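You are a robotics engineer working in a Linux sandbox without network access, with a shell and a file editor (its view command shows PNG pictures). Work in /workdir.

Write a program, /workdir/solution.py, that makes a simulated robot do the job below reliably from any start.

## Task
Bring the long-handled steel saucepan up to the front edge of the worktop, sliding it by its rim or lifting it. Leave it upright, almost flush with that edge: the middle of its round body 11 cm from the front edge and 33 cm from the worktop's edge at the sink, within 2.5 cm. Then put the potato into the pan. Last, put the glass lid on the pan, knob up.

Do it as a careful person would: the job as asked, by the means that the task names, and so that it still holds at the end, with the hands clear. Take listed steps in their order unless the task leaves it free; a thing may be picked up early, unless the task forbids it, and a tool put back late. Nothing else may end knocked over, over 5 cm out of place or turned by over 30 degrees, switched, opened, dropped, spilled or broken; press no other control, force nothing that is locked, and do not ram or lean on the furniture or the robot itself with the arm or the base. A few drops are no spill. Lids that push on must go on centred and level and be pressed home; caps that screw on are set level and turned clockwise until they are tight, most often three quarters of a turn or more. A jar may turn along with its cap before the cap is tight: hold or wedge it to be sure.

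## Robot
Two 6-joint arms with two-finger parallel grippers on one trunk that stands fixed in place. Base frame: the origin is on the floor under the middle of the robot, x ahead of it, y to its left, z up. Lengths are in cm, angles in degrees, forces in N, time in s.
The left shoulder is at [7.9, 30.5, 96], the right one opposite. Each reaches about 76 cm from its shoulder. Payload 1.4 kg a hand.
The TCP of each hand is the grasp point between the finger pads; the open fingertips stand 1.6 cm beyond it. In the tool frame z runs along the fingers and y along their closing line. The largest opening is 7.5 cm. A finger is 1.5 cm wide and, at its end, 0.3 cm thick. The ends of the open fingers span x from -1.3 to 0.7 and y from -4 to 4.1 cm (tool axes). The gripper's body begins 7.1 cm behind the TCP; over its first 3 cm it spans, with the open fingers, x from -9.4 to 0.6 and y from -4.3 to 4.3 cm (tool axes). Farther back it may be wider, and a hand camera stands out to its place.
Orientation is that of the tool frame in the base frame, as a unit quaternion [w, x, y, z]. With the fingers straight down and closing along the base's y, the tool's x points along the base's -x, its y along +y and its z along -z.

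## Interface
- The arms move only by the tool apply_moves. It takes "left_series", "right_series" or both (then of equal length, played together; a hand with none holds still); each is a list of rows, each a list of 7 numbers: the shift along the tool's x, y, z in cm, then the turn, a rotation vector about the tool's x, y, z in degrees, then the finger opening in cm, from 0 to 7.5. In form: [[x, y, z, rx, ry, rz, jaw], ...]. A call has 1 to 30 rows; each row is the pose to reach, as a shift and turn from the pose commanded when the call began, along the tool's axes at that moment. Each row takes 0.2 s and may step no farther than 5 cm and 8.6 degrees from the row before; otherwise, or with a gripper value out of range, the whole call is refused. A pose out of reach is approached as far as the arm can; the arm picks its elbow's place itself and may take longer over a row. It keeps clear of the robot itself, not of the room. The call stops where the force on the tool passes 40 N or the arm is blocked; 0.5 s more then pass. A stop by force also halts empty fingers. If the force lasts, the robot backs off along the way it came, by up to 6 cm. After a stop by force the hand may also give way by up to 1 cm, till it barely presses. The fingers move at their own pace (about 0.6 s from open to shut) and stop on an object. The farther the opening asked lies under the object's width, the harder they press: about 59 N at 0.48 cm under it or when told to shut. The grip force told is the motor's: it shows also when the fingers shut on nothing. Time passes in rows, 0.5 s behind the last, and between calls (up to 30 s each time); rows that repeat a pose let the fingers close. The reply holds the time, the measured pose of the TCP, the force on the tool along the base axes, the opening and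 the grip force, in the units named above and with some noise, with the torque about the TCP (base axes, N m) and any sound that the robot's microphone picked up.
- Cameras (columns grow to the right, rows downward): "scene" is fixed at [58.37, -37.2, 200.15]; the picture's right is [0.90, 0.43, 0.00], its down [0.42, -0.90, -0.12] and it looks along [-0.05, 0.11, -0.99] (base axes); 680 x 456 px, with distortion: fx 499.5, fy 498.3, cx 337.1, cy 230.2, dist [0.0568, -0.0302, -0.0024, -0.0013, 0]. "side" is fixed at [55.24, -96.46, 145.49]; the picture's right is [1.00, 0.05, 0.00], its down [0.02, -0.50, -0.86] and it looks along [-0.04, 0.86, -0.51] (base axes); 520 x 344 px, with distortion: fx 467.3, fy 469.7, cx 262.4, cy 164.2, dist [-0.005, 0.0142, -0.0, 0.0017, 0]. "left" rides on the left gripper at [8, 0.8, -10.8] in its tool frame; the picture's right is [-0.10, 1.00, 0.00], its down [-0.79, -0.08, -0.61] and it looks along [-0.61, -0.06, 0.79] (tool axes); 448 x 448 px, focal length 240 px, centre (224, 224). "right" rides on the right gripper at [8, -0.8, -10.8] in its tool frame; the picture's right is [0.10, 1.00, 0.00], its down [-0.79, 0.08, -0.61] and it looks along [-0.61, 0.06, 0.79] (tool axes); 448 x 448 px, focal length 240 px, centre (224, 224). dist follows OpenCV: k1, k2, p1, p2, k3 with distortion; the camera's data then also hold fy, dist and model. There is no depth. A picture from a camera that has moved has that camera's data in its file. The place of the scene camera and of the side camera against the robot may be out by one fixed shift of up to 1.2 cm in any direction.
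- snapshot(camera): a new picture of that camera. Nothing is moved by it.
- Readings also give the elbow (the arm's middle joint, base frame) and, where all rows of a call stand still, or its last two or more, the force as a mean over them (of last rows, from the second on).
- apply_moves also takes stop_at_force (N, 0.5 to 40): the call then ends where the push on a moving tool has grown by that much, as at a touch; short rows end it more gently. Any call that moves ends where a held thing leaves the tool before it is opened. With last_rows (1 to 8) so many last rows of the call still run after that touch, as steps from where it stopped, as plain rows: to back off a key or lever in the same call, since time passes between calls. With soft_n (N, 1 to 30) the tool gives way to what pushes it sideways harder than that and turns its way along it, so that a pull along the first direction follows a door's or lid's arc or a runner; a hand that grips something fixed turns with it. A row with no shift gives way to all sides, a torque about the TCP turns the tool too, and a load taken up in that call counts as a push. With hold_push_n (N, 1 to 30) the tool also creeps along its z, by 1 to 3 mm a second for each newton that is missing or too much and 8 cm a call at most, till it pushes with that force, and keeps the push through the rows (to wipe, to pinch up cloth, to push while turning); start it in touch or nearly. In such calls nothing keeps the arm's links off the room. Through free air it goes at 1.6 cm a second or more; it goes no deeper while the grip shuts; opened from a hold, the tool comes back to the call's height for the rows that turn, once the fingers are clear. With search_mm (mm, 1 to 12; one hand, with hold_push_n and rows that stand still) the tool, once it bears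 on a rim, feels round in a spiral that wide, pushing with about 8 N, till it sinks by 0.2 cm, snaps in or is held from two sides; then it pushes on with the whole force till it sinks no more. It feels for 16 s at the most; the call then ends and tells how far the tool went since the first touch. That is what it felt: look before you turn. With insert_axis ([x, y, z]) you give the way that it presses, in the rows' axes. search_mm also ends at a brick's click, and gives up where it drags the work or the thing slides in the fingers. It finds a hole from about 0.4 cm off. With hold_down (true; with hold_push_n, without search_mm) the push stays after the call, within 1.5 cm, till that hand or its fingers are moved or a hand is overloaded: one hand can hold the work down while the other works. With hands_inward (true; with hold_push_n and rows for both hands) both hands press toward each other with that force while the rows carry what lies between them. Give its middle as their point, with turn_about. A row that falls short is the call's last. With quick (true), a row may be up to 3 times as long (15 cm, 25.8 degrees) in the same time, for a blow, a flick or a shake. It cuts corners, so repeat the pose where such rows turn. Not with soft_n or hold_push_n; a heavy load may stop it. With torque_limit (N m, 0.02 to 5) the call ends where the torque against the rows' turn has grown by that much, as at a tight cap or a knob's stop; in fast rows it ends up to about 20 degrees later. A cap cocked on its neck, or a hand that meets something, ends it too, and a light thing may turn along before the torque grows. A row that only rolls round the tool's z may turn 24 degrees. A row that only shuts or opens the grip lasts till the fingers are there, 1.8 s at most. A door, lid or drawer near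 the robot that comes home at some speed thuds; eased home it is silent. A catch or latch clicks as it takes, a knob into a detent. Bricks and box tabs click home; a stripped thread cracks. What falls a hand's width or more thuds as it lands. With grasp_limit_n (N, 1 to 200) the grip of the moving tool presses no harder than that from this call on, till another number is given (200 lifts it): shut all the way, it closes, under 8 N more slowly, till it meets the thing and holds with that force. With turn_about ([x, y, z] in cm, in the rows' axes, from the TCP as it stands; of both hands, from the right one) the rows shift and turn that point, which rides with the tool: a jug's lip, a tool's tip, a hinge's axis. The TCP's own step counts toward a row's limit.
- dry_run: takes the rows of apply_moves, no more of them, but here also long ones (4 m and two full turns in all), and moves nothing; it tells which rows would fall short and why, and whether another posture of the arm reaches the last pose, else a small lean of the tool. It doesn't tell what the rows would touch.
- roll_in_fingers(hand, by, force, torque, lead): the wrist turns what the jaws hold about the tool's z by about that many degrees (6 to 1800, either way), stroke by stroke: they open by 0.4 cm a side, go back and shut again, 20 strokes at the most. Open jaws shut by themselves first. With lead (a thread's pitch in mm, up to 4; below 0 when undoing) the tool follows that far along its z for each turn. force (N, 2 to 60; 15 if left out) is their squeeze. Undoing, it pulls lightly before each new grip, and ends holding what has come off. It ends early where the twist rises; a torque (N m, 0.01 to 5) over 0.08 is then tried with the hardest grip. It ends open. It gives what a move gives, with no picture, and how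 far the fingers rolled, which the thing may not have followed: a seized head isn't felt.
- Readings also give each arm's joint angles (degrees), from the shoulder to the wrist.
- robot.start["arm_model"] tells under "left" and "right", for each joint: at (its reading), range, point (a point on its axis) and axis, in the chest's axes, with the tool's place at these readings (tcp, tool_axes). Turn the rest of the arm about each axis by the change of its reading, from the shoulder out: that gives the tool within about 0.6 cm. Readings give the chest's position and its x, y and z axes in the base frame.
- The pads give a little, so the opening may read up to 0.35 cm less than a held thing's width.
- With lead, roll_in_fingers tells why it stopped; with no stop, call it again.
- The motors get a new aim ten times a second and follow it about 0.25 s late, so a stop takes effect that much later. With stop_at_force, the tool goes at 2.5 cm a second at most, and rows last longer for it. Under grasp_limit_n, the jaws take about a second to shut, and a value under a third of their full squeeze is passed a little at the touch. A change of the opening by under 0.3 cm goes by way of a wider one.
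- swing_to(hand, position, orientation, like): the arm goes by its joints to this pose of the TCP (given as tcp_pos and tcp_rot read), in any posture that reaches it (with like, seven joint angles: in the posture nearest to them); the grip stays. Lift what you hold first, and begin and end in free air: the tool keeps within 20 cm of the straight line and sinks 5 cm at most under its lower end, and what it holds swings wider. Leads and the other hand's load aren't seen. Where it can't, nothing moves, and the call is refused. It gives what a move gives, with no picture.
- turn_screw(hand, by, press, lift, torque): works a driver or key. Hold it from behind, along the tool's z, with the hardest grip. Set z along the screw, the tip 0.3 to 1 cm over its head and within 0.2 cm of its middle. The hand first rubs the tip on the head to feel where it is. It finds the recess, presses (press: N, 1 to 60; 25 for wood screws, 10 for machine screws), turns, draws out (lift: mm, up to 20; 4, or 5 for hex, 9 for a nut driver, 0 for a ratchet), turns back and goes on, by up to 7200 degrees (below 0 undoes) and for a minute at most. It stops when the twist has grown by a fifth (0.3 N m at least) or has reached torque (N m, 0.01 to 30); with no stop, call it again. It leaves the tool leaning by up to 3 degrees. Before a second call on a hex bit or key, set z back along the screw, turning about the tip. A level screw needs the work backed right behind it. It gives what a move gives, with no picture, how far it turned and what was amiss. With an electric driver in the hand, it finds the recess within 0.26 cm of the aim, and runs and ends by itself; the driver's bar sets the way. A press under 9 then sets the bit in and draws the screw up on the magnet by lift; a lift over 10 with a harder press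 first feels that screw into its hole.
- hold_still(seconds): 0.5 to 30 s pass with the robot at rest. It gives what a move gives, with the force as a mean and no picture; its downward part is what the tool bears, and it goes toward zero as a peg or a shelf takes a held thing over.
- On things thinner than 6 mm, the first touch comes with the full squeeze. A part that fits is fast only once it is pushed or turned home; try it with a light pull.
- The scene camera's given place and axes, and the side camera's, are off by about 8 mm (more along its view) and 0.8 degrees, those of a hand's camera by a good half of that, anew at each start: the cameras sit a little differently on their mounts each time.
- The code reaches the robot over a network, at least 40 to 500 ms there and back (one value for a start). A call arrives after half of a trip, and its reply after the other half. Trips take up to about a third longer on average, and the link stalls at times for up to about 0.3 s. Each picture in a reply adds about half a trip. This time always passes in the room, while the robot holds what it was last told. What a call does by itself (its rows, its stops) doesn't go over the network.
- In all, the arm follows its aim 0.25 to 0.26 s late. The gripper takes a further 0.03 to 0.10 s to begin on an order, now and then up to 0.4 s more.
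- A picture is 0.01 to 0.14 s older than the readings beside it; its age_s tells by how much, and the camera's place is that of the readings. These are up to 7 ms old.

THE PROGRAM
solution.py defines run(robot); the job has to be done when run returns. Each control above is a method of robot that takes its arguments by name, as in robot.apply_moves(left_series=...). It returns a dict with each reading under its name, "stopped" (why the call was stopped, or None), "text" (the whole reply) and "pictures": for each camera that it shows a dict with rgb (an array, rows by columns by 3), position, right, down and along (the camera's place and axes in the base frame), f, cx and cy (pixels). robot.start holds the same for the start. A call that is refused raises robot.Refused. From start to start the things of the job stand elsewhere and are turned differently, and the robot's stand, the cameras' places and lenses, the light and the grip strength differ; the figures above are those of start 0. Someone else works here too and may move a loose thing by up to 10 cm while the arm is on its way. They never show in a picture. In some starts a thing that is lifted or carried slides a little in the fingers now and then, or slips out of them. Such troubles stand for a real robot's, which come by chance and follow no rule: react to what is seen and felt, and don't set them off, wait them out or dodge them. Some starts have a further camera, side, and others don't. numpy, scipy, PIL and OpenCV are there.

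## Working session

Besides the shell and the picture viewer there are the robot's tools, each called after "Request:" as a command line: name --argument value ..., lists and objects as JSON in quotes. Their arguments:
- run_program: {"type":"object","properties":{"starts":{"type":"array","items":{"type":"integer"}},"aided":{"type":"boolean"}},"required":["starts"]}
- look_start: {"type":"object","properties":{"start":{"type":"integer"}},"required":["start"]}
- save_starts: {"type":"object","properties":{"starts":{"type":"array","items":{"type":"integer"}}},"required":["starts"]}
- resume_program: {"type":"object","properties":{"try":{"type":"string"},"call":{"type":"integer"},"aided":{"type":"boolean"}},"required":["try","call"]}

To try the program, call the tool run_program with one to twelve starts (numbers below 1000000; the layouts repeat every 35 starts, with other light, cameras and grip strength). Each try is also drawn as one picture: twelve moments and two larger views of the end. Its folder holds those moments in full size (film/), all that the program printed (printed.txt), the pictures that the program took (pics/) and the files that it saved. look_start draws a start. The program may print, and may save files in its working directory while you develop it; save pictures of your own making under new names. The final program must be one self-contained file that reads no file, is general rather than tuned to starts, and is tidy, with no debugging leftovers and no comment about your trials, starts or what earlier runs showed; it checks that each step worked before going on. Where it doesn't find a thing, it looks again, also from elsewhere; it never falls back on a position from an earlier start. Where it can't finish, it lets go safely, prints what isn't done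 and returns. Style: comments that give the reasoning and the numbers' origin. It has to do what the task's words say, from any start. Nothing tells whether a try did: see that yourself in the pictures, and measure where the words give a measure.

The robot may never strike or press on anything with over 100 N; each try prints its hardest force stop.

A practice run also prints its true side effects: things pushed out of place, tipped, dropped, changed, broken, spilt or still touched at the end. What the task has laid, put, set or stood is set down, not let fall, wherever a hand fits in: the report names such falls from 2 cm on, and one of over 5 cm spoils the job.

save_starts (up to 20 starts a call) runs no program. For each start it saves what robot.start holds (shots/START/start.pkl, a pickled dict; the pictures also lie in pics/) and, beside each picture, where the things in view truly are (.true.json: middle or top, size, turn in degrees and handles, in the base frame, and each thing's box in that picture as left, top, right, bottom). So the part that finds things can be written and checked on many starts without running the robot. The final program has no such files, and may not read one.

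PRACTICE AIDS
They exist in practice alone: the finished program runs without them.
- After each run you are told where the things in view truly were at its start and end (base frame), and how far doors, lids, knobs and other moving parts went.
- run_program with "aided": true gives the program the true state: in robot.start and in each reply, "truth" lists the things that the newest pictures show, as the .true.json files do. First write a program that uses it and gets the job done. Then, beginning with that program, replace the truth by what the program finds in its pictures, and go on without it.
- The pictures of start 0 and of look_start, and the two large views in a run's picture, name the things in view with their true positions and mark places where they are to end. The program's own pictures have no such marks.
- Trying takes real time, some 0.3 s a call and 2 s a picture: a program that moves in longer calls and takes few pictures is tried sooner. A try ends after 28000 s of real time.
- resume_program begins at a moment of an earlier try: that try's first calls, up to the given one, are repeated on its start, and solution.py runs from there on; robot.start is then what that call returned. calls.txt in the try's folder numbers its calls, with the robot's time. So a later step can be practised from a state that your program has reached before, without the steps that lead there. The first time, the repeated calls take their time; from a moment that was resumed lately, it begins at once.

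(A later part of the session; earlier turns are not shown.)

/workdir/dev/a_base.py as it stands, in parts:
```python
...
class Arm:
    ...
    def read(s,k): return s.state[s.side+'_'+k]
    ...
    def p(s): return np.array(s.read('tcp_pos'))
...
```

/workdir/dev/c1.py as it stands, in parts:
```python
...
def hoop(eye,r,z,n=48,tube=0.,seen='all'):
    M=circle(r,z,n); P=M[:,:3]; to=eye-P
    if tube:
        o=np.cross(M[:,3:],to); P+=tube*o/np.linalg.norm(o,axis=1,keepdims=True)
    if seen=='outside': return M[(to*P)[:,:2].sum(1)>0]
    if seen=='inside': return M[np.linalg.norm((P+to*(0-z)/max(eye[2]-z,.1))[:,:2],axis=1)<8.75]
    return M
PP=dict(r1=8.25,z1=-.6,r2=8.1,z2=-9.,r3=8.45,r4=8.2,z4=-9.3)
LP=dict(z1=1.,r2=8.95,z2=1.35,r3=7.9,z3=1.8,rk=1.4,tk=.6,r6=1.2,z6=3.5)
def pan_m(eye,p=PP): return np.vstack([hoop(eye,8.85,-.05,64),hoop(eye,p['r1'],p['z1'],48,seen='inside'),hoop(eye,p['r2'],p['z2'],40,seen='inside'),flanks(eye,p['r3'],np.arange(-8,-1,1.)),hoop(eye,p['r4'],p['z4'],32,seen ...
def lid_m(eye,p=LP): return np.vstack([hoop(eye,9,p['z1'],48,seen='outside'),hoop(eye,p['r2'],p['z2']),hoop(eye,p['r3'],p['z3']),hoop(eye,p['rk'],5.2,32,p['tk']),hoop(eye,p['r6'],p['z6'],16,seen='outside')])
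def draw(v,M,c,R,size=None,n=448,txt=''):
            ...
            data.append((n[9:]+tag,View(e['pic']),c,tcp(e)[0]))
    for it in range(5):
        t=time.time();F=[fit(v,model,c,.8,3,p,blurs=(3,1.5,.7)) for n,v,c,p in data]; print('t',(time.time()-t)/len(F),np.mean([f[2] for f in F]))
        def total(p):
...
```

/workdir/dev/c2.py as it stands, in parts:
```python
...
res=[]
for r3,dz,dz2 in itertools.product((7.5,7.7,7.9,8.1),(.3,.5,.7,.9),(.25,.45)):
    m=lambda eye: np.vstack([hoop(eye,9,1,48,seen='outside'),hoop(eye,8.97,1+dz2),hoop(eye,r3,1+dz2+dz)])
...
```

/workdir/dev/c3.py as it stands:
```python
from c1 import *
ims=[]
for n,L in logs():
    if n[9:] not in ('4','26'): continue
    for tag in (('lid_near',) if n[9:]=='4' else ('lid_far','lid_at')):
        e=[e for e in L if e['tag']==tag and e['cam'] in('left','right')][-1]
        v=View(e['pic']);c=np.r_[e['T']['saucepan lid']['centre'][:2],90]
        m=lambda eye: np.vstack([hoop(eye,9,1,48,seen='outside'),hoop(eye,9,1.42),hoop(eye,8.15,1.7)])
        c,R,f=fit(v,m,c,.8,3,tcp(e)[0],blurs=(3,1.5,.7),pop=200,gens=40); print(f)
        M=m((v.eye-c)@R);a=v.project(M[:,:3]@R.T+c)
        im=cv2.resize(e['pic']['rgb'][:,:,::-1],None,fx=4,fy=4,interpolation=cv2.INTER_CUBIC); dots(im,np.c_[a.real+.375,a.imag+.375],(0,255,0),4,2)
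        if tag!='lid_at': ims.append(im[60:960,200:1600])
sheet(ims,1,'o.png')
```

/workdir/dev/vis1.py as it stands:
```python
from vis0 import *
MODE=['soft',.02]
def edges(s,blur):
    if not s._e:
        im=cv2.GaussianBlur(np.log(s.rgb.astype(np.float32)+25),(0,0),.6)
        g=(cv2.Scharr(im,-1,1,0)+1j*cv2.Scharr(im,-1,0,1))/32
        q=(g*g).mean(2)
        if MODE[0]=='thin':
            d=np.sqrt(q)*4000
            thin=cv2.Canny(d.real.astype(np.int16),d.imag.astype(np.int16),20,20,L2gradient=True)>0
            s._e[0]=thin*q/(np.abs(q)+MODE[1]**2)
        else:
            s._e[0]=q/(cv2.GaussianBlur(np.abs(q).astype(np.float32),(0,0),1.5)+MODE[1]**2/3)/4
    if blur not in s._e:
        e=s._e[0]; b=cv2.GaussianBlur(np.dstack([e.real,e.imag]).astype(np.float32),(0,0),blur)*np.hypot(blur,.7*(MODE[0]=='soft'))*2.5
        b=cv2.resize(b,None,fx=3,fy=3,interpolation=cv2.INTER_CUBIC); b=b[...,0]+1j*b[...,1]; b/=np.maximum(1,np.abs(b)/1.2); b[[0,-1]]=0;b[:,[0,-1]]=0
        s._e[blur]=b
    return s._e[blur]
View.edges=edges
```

View /workdir/dev/o.png

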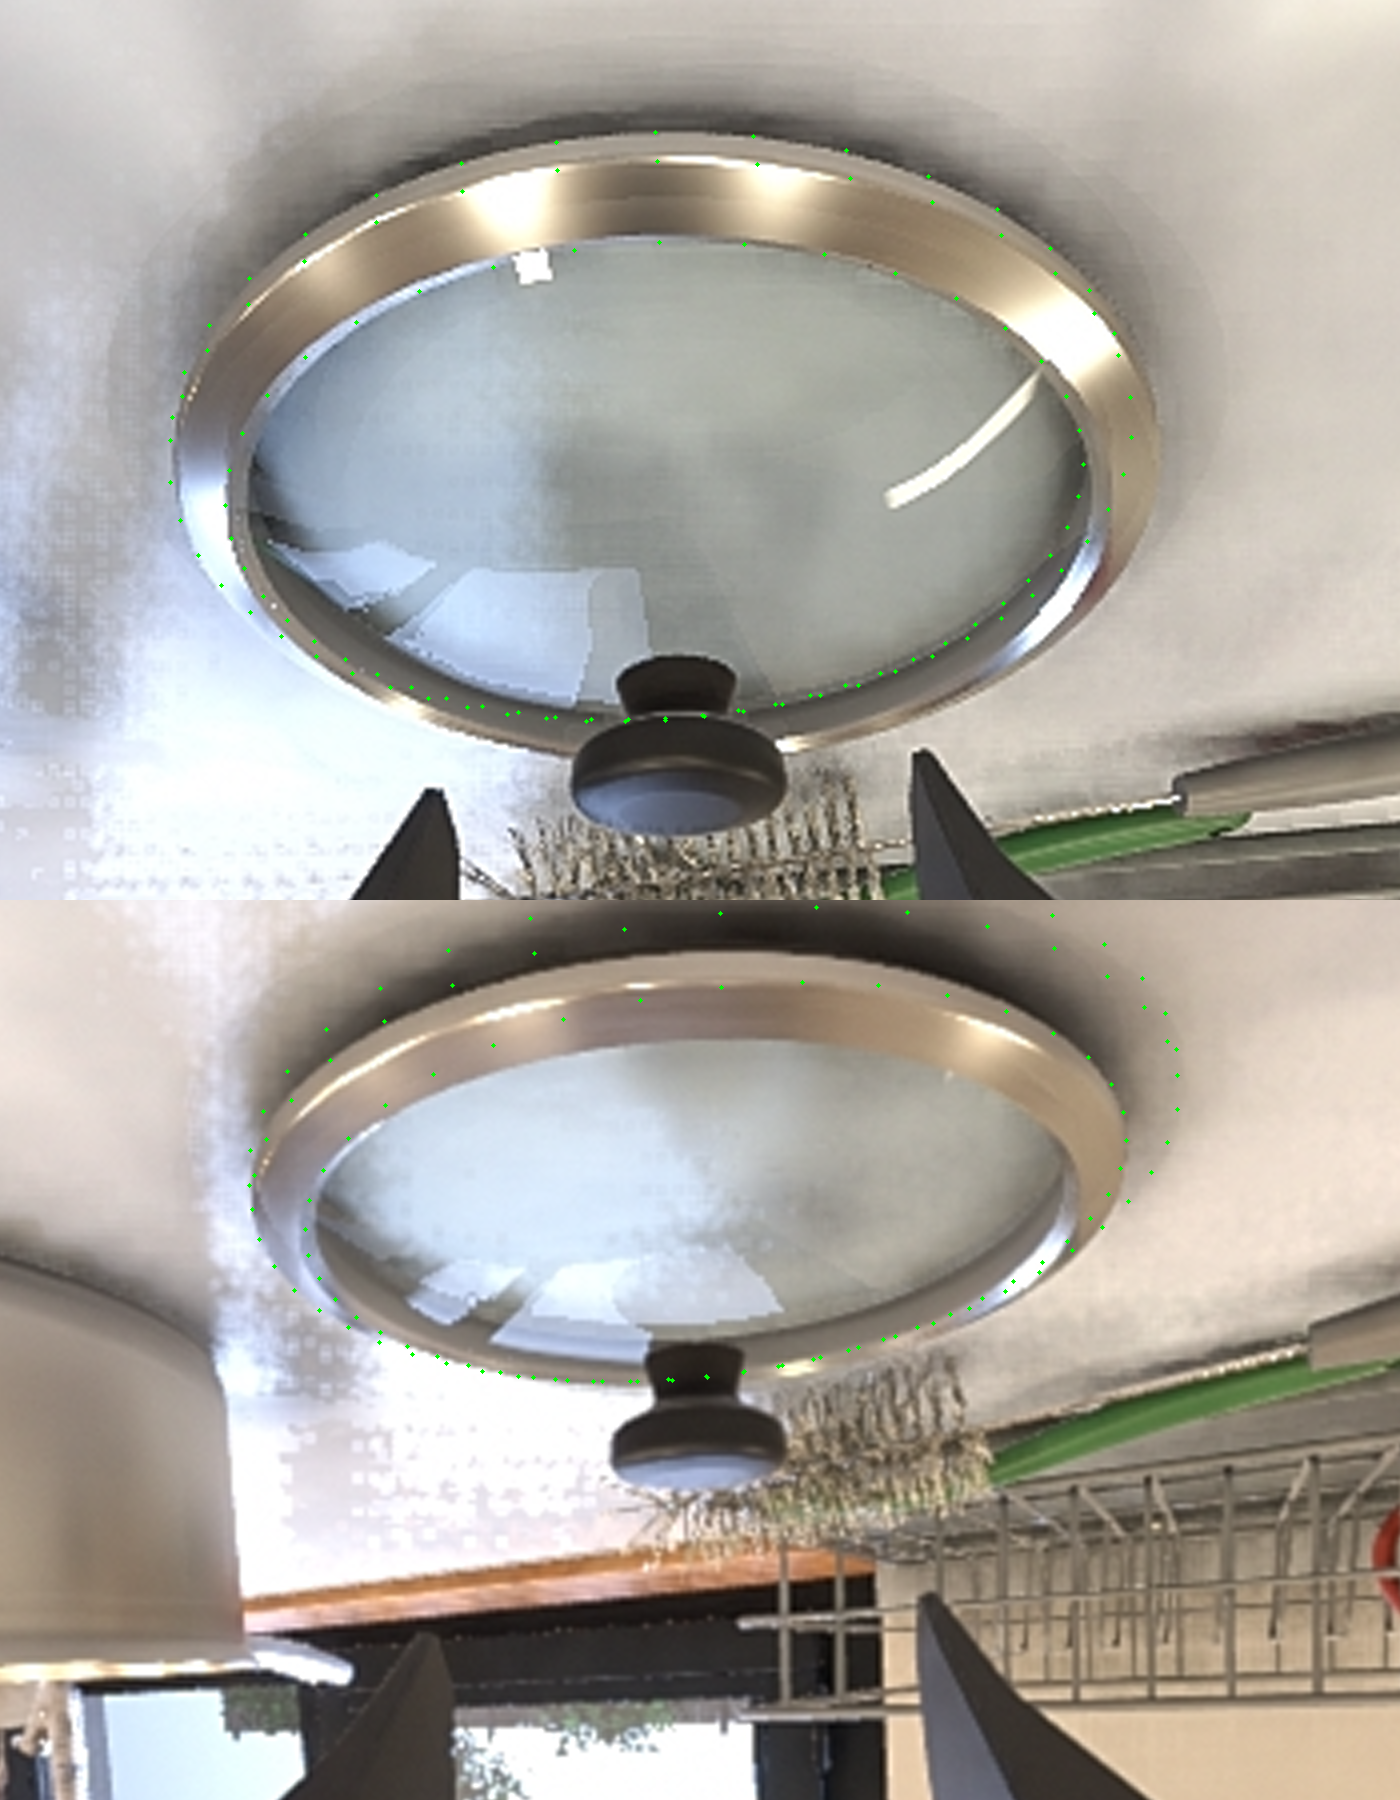

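```bash
cd /workdir/dev; python - <<'E'
s=open('vis1.py').read()
s=s.replace("s._e[0]=q/(cv2.GaussianBlur(np.abs(q).astype(np.float32),(0,0),1.5)+MODE[1]**2/3)/4","m=np.abs(q).astype(np.float32)+1e-9; a=cv2.GaussianBlur(m,(0,0),1.5); s._e[0]=q/m*np.maximum(m-a,0)/(a+MODE[1]**2/3)/2")
open('vis1.py','w').write(s)
E
sed -i 's/(7.5,7.7,7.9,8.1)/(7.7,7.9,8.1,8.3)/' c2.py; python c2.py; python c3.py
```

```text
(np.float64(0.3683585078570422), 7.7, 0.3, 0.25)
(np.float64(0.40310595310155956), 7.7, 0.3, 0.45)
(np.float64(0.3641753132824723), 7.7, 0.5, 0.25)
(np.float64(0.4003600782020394), 7.7, 0.5, 0.45)
(np.float64(0.3920614994250644), 7.7, 0.7, 0.25)
(np.float64(0.43429858677855565), 7.7, 0.7, 0.45)
(np.float64(0.34826629614622967), 7.7, 0.9, 0.25)
(np.float64(0.39110448700257544), 7.7, 0.9, 0.45)
(np.float64(0.37940206126169757), 7.9, 0.3, 0.25)
(np.float64(0.38409571662268444), 7.9, 0.3, 0.45)
(np.float64(0.4100920591106192), 7.9, 0.5, 0.25)
(np.float64(0.43872567163611387), 7.9, 0.5, 0.45)
(np.float64(0.39704289875202775), 7.9, 0.7, 0.25)
(np.float64(0.4277820230625404), 7.9, 0.7, 0.45)
(np.float64(0.35512592381128494), 7.9, 0.9, 0.25)
(np.float64(0.38187409204765493), 7.9, 0.9, 0.45)
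(np.float64(0.4347633177394563), 8.1, 0.3, 0.25)
(np.float64(0.46258857810257487), 8.1, 0.3, 0.45)
(np.float64(0.482910475394928), 8.1, 0.5, 0.25)
(np.float64(0.4999596671159882), 8.1, 0.5, 0.45)
(np.float64(0.38059317186802044), 8.1, 0.7, 0.25)
(np.float64(0.4094818546832937), 8.1, 0.7, 0.45)
(np.float64(0.3574171808476087), 8.1, 0.9, 0.25)
(np.float64(0.38267040029532273), 8.1, 0.9, 0.45)
(np.float64(0.44430261627563444), 8.3, 0.3, 0.25)
(np.float64(0.5347996817477083), 8.3, 0.3, 0.45)
(np.float64(0.4508419600863609), 8.3, 0.5, 0.25)
(np.float64(0.46160593699164787), 8.3, 0.5, 0.45)
(np.float64(0.38540732395097194), 8.3, 0.7, 0.25)
(np.float64(0.3925017159366864), 8.3, 0.7, 0.45)
(np.float64(0.40601037045057436), 8.3, 0.9, 0.25)
(np.float64(0.39481621616032975), 8.3, 0.9, 0.45)
all 1.25 6.25 0.36
all 2.0 5.95 0.52
all 1.15 3.55 0.59
all 8.3 1.75 0.53
all 9.0 1.45 0.53
all 7.95 1.4 0.43
all 9.15 1.3 0.47
outside 2.0 5.95 0.35
outside 1.7 5.8 0.38
outside 1.85 5.1 0.58
outside 1.15 3.5 0.88
outside 8.25 1.7 0.66
outside 7.95 1.45 0.4
outside 9.0 1.45 0.51
outside 7.9 1.1 0.35
outside 9.05 1.1 0.69
0.5334934124901953
0.4655486813246654
0.3730164459114969
```

View /workdir/dev/o.png

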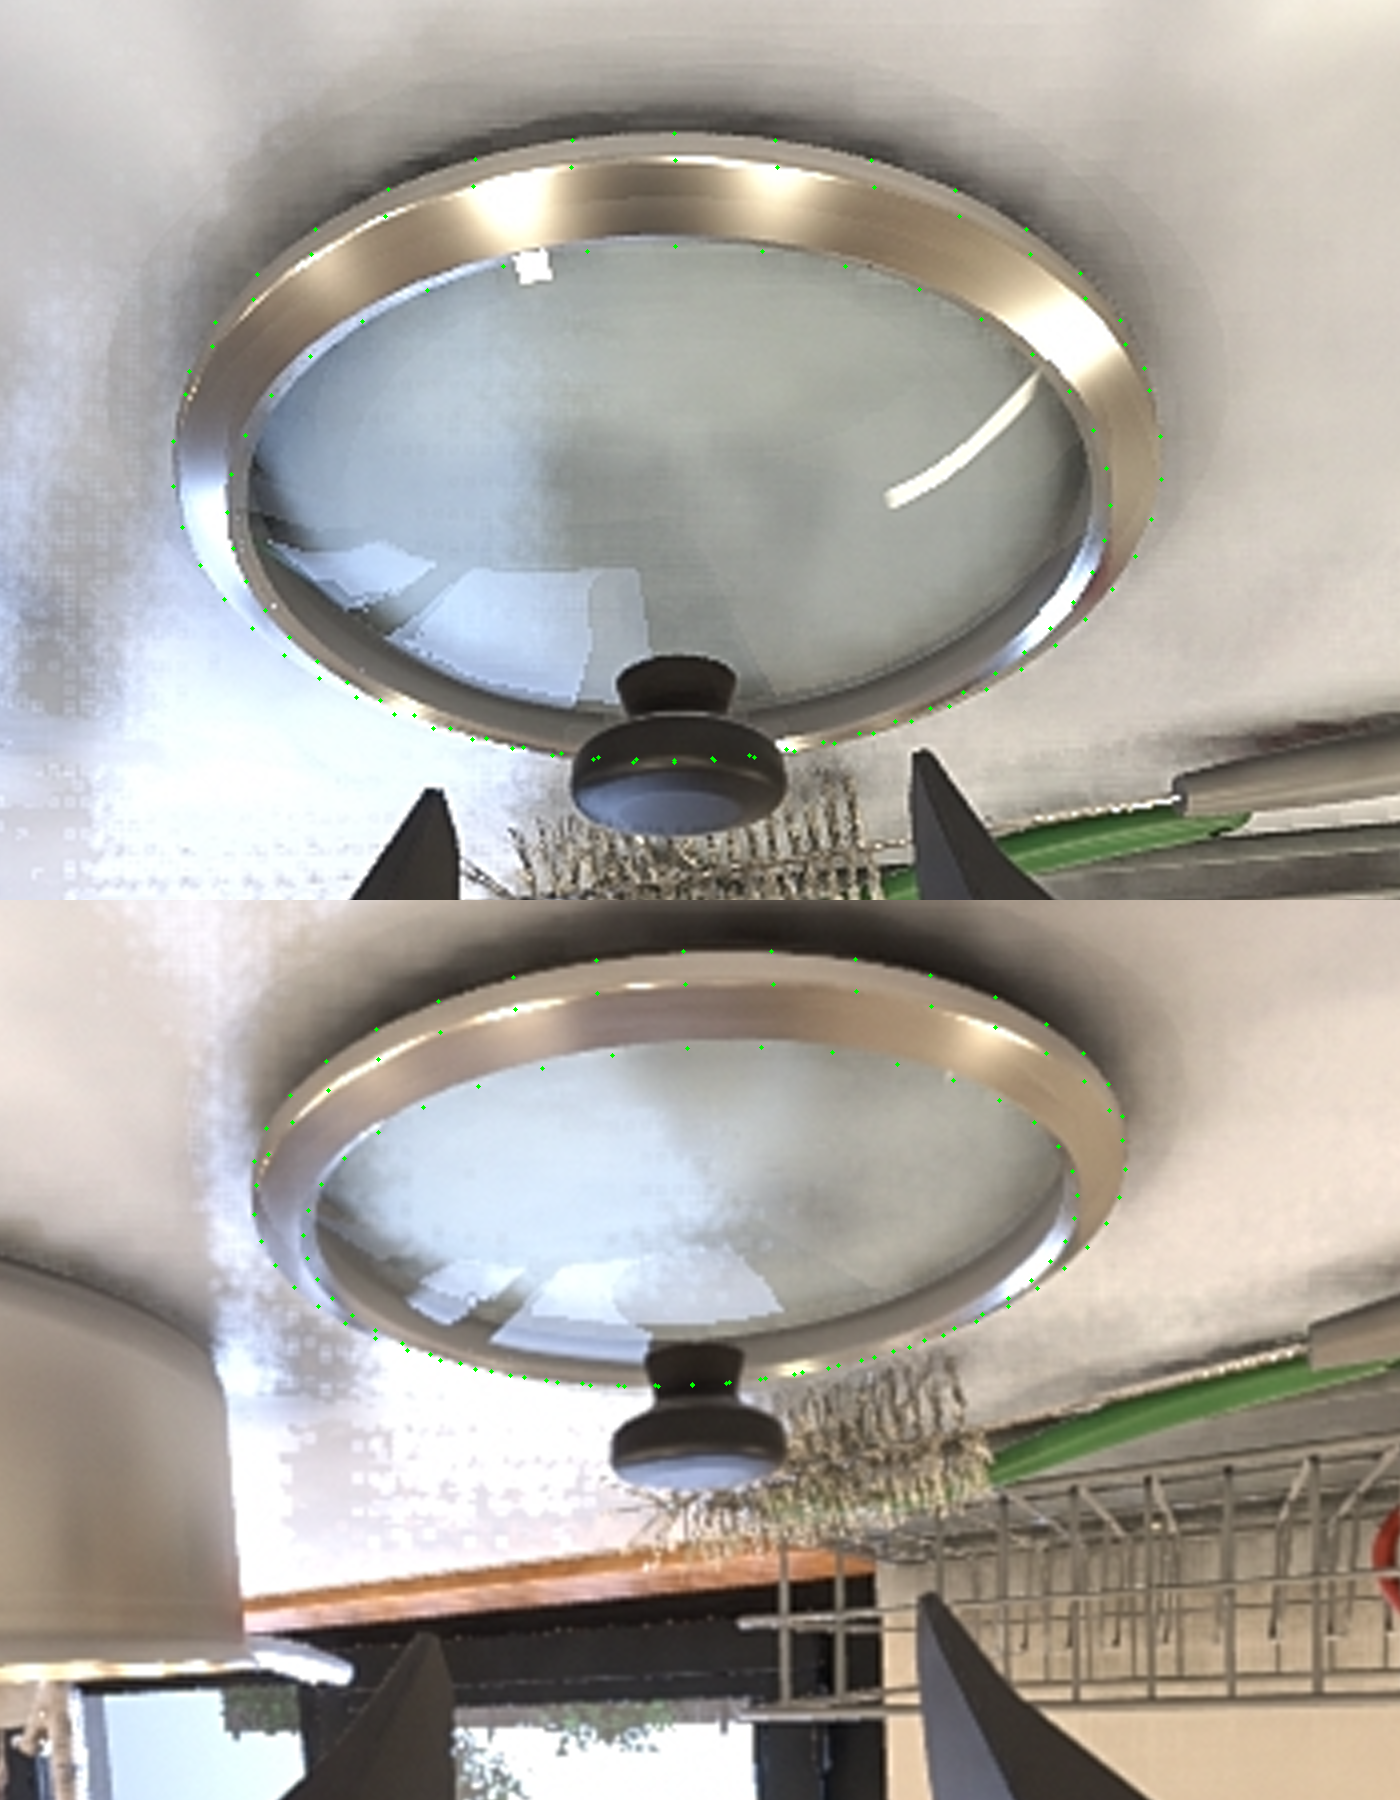

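```bash
cd /workdir/dev; python - <<'E'
s=open('c1.py').read()
s=s.replace("LP=dict(z1=1.,r2=8.95,z2=1.35,r3=7.9,z3=1.8,rk=1.4,tk=.6,r6=1.2,z6=3.5)","LP=dict(z1=1.,r2=8.95,z2=1.37,r3=8.22,z3=1.65,r4=7.9,z4=1.33,rk=1.4,tk=.6,zk=5.3,r6=1.15,z6=3.42)")
s=s.replace("hoop(eye,p['rk'],5.2,32,p['tk'])","hoop(eye,p['r4'],p['z4'],seen='far'),hoop(eye,p['rk'],p['zk'],32,p['tk'])")
s=s.replace("    if seen=='inside'","    if seen=='far': return M[(to*P)[:,:2].sum(1)<0]\n    if seen=='inside'")
s=s.replace("PP=dict(r1=8.25,z1=-.6,r2=8.1,z2=-9.,r3=8.45,r4=8.2,z4=-9.3)","PP={'r1': 8.31, 'z1': -0.62, 'r2': 8.13, 'z2': -8.96, 'r3': 8.49, 'r4': 8.04, 'z4': -9.21}")
s=s.replace("blurs=(3,1.5,.7))","blurs=(3,1.5,.7),seed=it)").replace("range(5)","range(7)")
open('c1.py','w').write(s)
E
python c1.py lid; python c1.py pan
```

```text
t 0.5601554895058657 0.4852142752256593
{'z1': 1.0, 'r2': 8.95, 'z2': 1.37, 'r3': 8.22, 'z3': 1.63, 'r4': 7.9, 'z4': 1.33, 'rk': 1.42, 'tk': 0.62, 'zk': 5.45, 'r6': 1.15, 'z6': 3.42} 0.5325393601844459
t 0.1915578781030117 0.5393986567720995
{'z1': 1.0, 'r2': 8.95, 'z2': 1.37, 'r3': 8.22, 'z3': 1.63, 'r4': 7.9, 'z4': 1.33, 'rk': 1.42, 'tk': 0.62, 'zk': 5.45, 'r6': 1.15, 'z6': 3.42} 0.5463366767690581
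t 0.2151190500992995 0.5390530087297672
{'z1': 1.0, 'r2': 8.95, 'z2': 1.37, 'r3': 8.22, 'z3': 1.63, 'r4': 7.9, 'z4': 1.33, 'rk': 1.42, 'tk': 0.62, 'zk': 5.45, 'r6': 1.15, 'z6': 3.42} 0.5462253659964643
t 0.1880313310867701 0.5391958869176374
{'z1': 1.0, 'r2': 8.95, 'z2': 1.37, 'r3': 8.22, 'z3': 1.63, 'r4': 7.9, 'z4': 1.33, 'rk': 1.42, 'tk': 0.62, 'zk': 5.45, 'r6': 1.15, 'z6': 3.42} 0.5463890359832422
t 0.22282871833214393 0.5393212881159085
{'z1': 1.0, 'r2': 8.95, 'z2': 1.37, 'r3': 8.22, 'z3': 1.63, 'r4': 7.9, 'z4': 1.33, 'rk': 1.42, 'tk': 0.62, 'zk': 5.45, 'r6': 1.15, 'z6': 3.42} 0.5463764162811127
t 0.2185992399851481 0.5393786015906018
{'z1': 1.0, 'r2': 8.95, 'z2': 1.37, 'r3': 8.22, 'z3': 1.63, 'r4': 7.9, 'z4': 1.33, 'rk': 1.42, 'tk': 0.62, 'zk': 5.45, 'r6': 1.15, 'z6': 3.42} 0.5465715111551627
t 0.16231201245234564 0.5392928960868917
{'z1': 1.0, 'r2': 8.95, 'z2': 1.37, 'r3': 8.22, 'z3': 1.63, 'r4': 7.9, 'z4': 1.33, 'rk': 1.42, 'tk': 0.62, 'zk': 5.45, 'r6': 1.15, 'z6': 3.42} 0.5463401816619573
4lid_far [ 1.49 -0.66  0.31] [ 1.21 -0.9   0.1 ] [ 1.36 -1.58  0.  ] 0.59
4lid_near [ 1.38 -0.57  0.18] [ 1.21 -0.76  0.12] [ 1.37 -1.27  0.  ] 0.64
4lid_at [ 1.33 -0.55  0.12] [ 1.2  -0.68  0.11] [ 1.37 -1.31  0.  ] 0.63
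10lid_far [-0.4   0.12 -1.18] [-0.17  0.01 -1.01] [0.54 1.17 0.  ] 0.47
10lid_near [-0.29  0.18 -1.05] [-0.12  0.06 -0.98] [0.72 1.13 0.  ] 0.45
10lid_at [-0.13  0.34 -1.01] [ 0.    0.25 -1.03] [0.7  1.18 0.  ] 0.38
11lid_far [ 0.08 -0.49  0.94] [-0.51 -0.21  0.43] [-1.75 -3.6   0.  ] 0.61
11lid_near [-0.05 -0.24  0.61] [-0.51 -0.02  0.43] [-1.75 -3.64  0.  ] 0.61
11lid_at [-0.18  0.05  0.39] [-0.49  0.21  0.42] [-1.79 -3.53  0.  ] 0.51
14lid_far [0.77 0.13 0.51] [0.55 0.15 0.33] [-0.11 -1.29  0.  ] 0.52
14lid_near [0.62 0.35 0.39] [0.43 0.34 0.3 ] [ 0.1 -1.5  0. ] 0.54
14lid_at [0.52 0.4  0.29] [0.39 0.39 0.27] [ 0.08 -1.43  0.  ] 0.48
16lid_far [-0.15 -0.16 -0.1 ] [-0.16 -0.23 -0.09] [ 0.42 -0.06  0.  ] 0.52
16lid_near [-0.11 -0.29 -0.13] [-0.13 -0.34 -0.14] [ 0.41 -0.17  0.  ] 0.59
16lid_at [-0.16 -0.4  -0.14] [-0.16 -0.44 -0.14] [ 0.35 -0.01  0.  ] 0.51
18lid_far [-0.15 -0.37 -0.69] [ 0.03 -0.38 -0.59] [0.06 0.95 0.  ] 0.67
18lid_near [-0.14 -0.39 -0.57] [-0.01 -0.39 -0.54] [0.03 0.86 0.  ] 0.57
18lid_at [-0.13 -0.37 -0.48] [-0.04 -0.38 -0.48] [0.07 0.79 0.  ] 0.52
2lid_far [-1.05 -0.64 -0.9 ] [-0.73 -0.32 -0.68] [-1.68  1.63  0.  ] 0.49
2lid_near [-1.06 -0.43 -0.69] [-0.76 -0.17 -0.62] [-1.73  1.95  0.  ] 0.54
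2lid_at [-0.98 -0.27 -0.54] [-0.76 -0.08 -0.59] [-1.79  2.1   0.  ] 0.41
23lid_far [0.1  1.18 1.47] [-0.29  0.64  0.87] [ 3.35 -2.43  0.  ] 0.63
23lid_near [-0.09  1.19  1.18] [-0.37  0.78  0.92] [ 3.39 -2.33  0.  ] 0.65
23lid_at [-0.23  1.01  0.9 ] [-0.45  0.71  0.88] [ 3.3  -2.37  0.  ] 0.55
26lid_far [ 0.63 -0.26 -1.28] [ 0.69 -0.68 -1.09] [2.13 0.29 0.  ] 0.51
26lid_near [ 0.68 -0.24 -1.07] [ 0.73 -0.56 -0.99] [2.09 0.36 0.  ] 0.56
26lid_at [ 0.71 -0.29 -0.97] [ 0.76 -0.51 -0.95] [2.02 0.44 0.  ] 0.48
27lid_far [-0.21 -0.9  -1.59] [ 0.65 -0.83 -1.01] [-0.34  4.23  0.  ] 0.56
27lid_near [ 0.07 -1.05 -1.21] [ 0.7 -1.  -1. ] [-0.31  3.98  0.  ] 0.61
27lid_at [ 0.21 -1.07 -0.97] [ 0.69 -1.05 -0.96] [-0.21  4.33  0.  ] 0.49
31lid_far [0.88 0.5  0.18] [ 0.38  0.21 -0.24] [ 1.6  -2.76  0.  ] 0.36
31lid_near [ 0.72  0.48 -0.03] [ 0.37  0.29 -0.2 ] [ 1.42 -2.45  0.  ] 0.44
31lid_at [ 0.62  0.39 -0.12] [ 0.41  0.24 -0.15] [ 1.48 -2.14  0.  ] 0.42
7lid_far [ 0.48 -0.43 -0.04] [ 0.62  0.26 -0.07] [-3.73  0.78  0.  ] 0.66
7lid_near [ 0.46 -0.47 -0.  ] [ 0.57  0.04 -0.02] [-3.61  0.83  0.  ] 0.69
7lid_at [ 0.41 -0.62  0.01] [ 0.48 -0.29 -0.01] [-3.57  0.78  0.  ] 0.66
8lid_far [-0.6   0.96 -0.76] [-0.28  1.32 -0.5 ] [-1.93  1.7   0.  ] 0.53
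8lid_near [-0.53  0.71 -0.62] [-0.27  0.99 -0.52] [-1.9   1.73  0.  ] 0.5
8lid_at [-0.49  0.63 -0.48] [-0.3   0.82 -0.47] [-1.88  1.88  0.  ] 0.49
t 0.33386000303121716 0.47645519697629274
{'r1': 8.33, 'z1': -0.62, 'r2': 8.13, 'z2': -8.96, 'r3': 8.49, 'r4': 8.04, 'z4': -9.21} 0.48415507953159814
t 0.15197686965648943 0.4815176780013509
{'r1': 8.33, 'z1': -0.62, 'r2': 8.11, 'z2': -8.89, 'r3': 8.49, 'r4': 8.04, 'z4': -9.21} 0.4893820237856781
t 0.15467476844787598 0.48389237526271384
{'r1': 8.33, 'z1': -0.62, 'r2': 8.11, 'z2': -8.89, 'r3': 8.49, 'r4': 8.04, 'z4': -9.21} 0.4908864923837805
t 0.19280449243692252 0.48410613525305585
{'r1': 8.33, 'z1': -0.62, 'r2': 8.11, 'z2': -8.89, 'r3': 8.49, 'r4': 8.04, 'z4': -9.21} 0.49104689759877196
t 0.16353212870084322 0.484013635890605
{'r1': 8.33, 'z1': -0.62, 'r2': 8.11, 'z2': -8.89, 'r3': 8.49, 'r4': 8.04, 'z4': -9.21} 0.49102936805791153
t 0.18118920693030724 0.48356946748962765
{'r1': 8.33, 'z1': -0.62, 'r2': 8.11, 'z2': -8.89, 'r3': 8.49, 'r4': 8.04, 'z4': -9.21} 0.49074471082991544
t 0.17853022538698637 0.48398162676407963
{'r1': 8.33, 'z1': -0.62, 'r2': 8.11, 'z2': -8.89, 'r3': 8.49, 'r4': 8.04, 'z4': -9.21} 0.4910633479473754
4pan_far [ 0.5   0.13 -0.24] [ 0.3   0.48 -0.29] [-2.13 -1.19  0.  ] 0.63
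4pot_over [ 0.4   0.09 -0.29] [ 0.27  0.21 -0.3 ] [-1.36 -1.54  0.  ] 0.51
10pan_far [1.35 0.63 0.57] [1.15 0.8  0.3 ] [-1.16 -1.31  0.  ] 0.65
10pot_over [ 1.02  0.77 -0.38] [ 0.97  0.82 -0.38] [-0.57 -0.53  0.  ] 0.4
11pan_far [0.3  0.83 0.37] [0.01 1.15 0.11] [-2.08 -1.86  0.  ] 0.65
11pot_over [0.18 0.4  0.17] [0.04 0.43 0.15] [-0.4  -1.86  0.  ] 0.48
14pan_far [ 0.48 -0.68  0.6 ] [ 0.32 -0.5   0.27] [-1.14 -1.03  0.  ] 0.53
14pot_over [ 0.4  -0.32 -0.01] [ 0.28 -0.2  -0.05] [-1.42 -1.34  0.  ] 0.37
16pan_far [0.03 0.29 1.47] [-0.34  0.36  0.91] [-0.5  -2.55  0.  ] 0.64
16pot_over [-0.08  0.36  1.07] [-0.24  0.29  1.02] [ 1.15 -2.65  0.  ] 0.43
18pan_far [-0.3  -0.18 -0.91] [-0.13 -0.15 -0.67] [-0.17  1.01  0.  ] 0.71
18pot_over [-0.42 -0.38 -0.22] [-0.37 -0.31 -0.22] [-0.8   0.52  0.  ] 0.42
2pan_far [-1.    0.39 -1.59] [-0.47  0.53 -1.05] [-0.78  2.86  0.  ] 0.54
2pot_over [-0.99  0.93 -0.34] [-0.73  0.99 -0.33] [-0.66  2.87  0.  ] 0.29
23pan_far [ 0.53 -0.18  1.15] [ 0.05 -0.13  0.32] [-0.41 -3.4   0.  ] 0.61
23pot_over [-1.49  0.88  1.65] [-1.54  0.84  1.53] [ 0.77 -1.05  0.  ] 0.17
26pan_far [ 0.57  0.04 -2.04] [ 1.04 -0.1  -1.41] [0.75 2.5  0.  ] 0.52
26pot_over [ 0.37 -0.53 -1.35] [ 0.67 -0.6  -1.27] [0.66 2.85 0.  ] 0.35
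27pan_far [-0.08  0.41 -2.23] [ 0.67  0.11 -1.15] [1.69 4.08 0.  ] 0.62
27pot_over [ 0.07  0.65 -0.79] [ 0.39  0.36 -0.73] [2.8  3.06 0.  ] 0.46
31pan_far [ 0.92 -0.55  0.76] [ 0.5  -0.63  0.19] [ 0.48 -2.72  0.  ] 0.46
31pot_over [-0.3   0.03 -0.44] [-0.29 -0.07 -0.45] [1.17 0.15 0.  ] 0.41
7pan_far [-0.18 -0.02 -1.41] [-0.03  0.17 -1.15] [-1.06  0.87  0.  ] 0.64
7pot_over [-0.24 -0.56 -0.78] [-0.18 -0.5  -0.77] [-0.56  0.54  0.  ] 0.33
8pan_far [ 0.5  -0.15 -1.12] [ 0.7  -0.36 -0.95] [1.14 1.07 0.  ] 0.45
8pot_over [ 0.32 -0.23 -0.84] [ 0.41 -0.34 -0.83] [1.15 0.86 0.  ] 0.3
```

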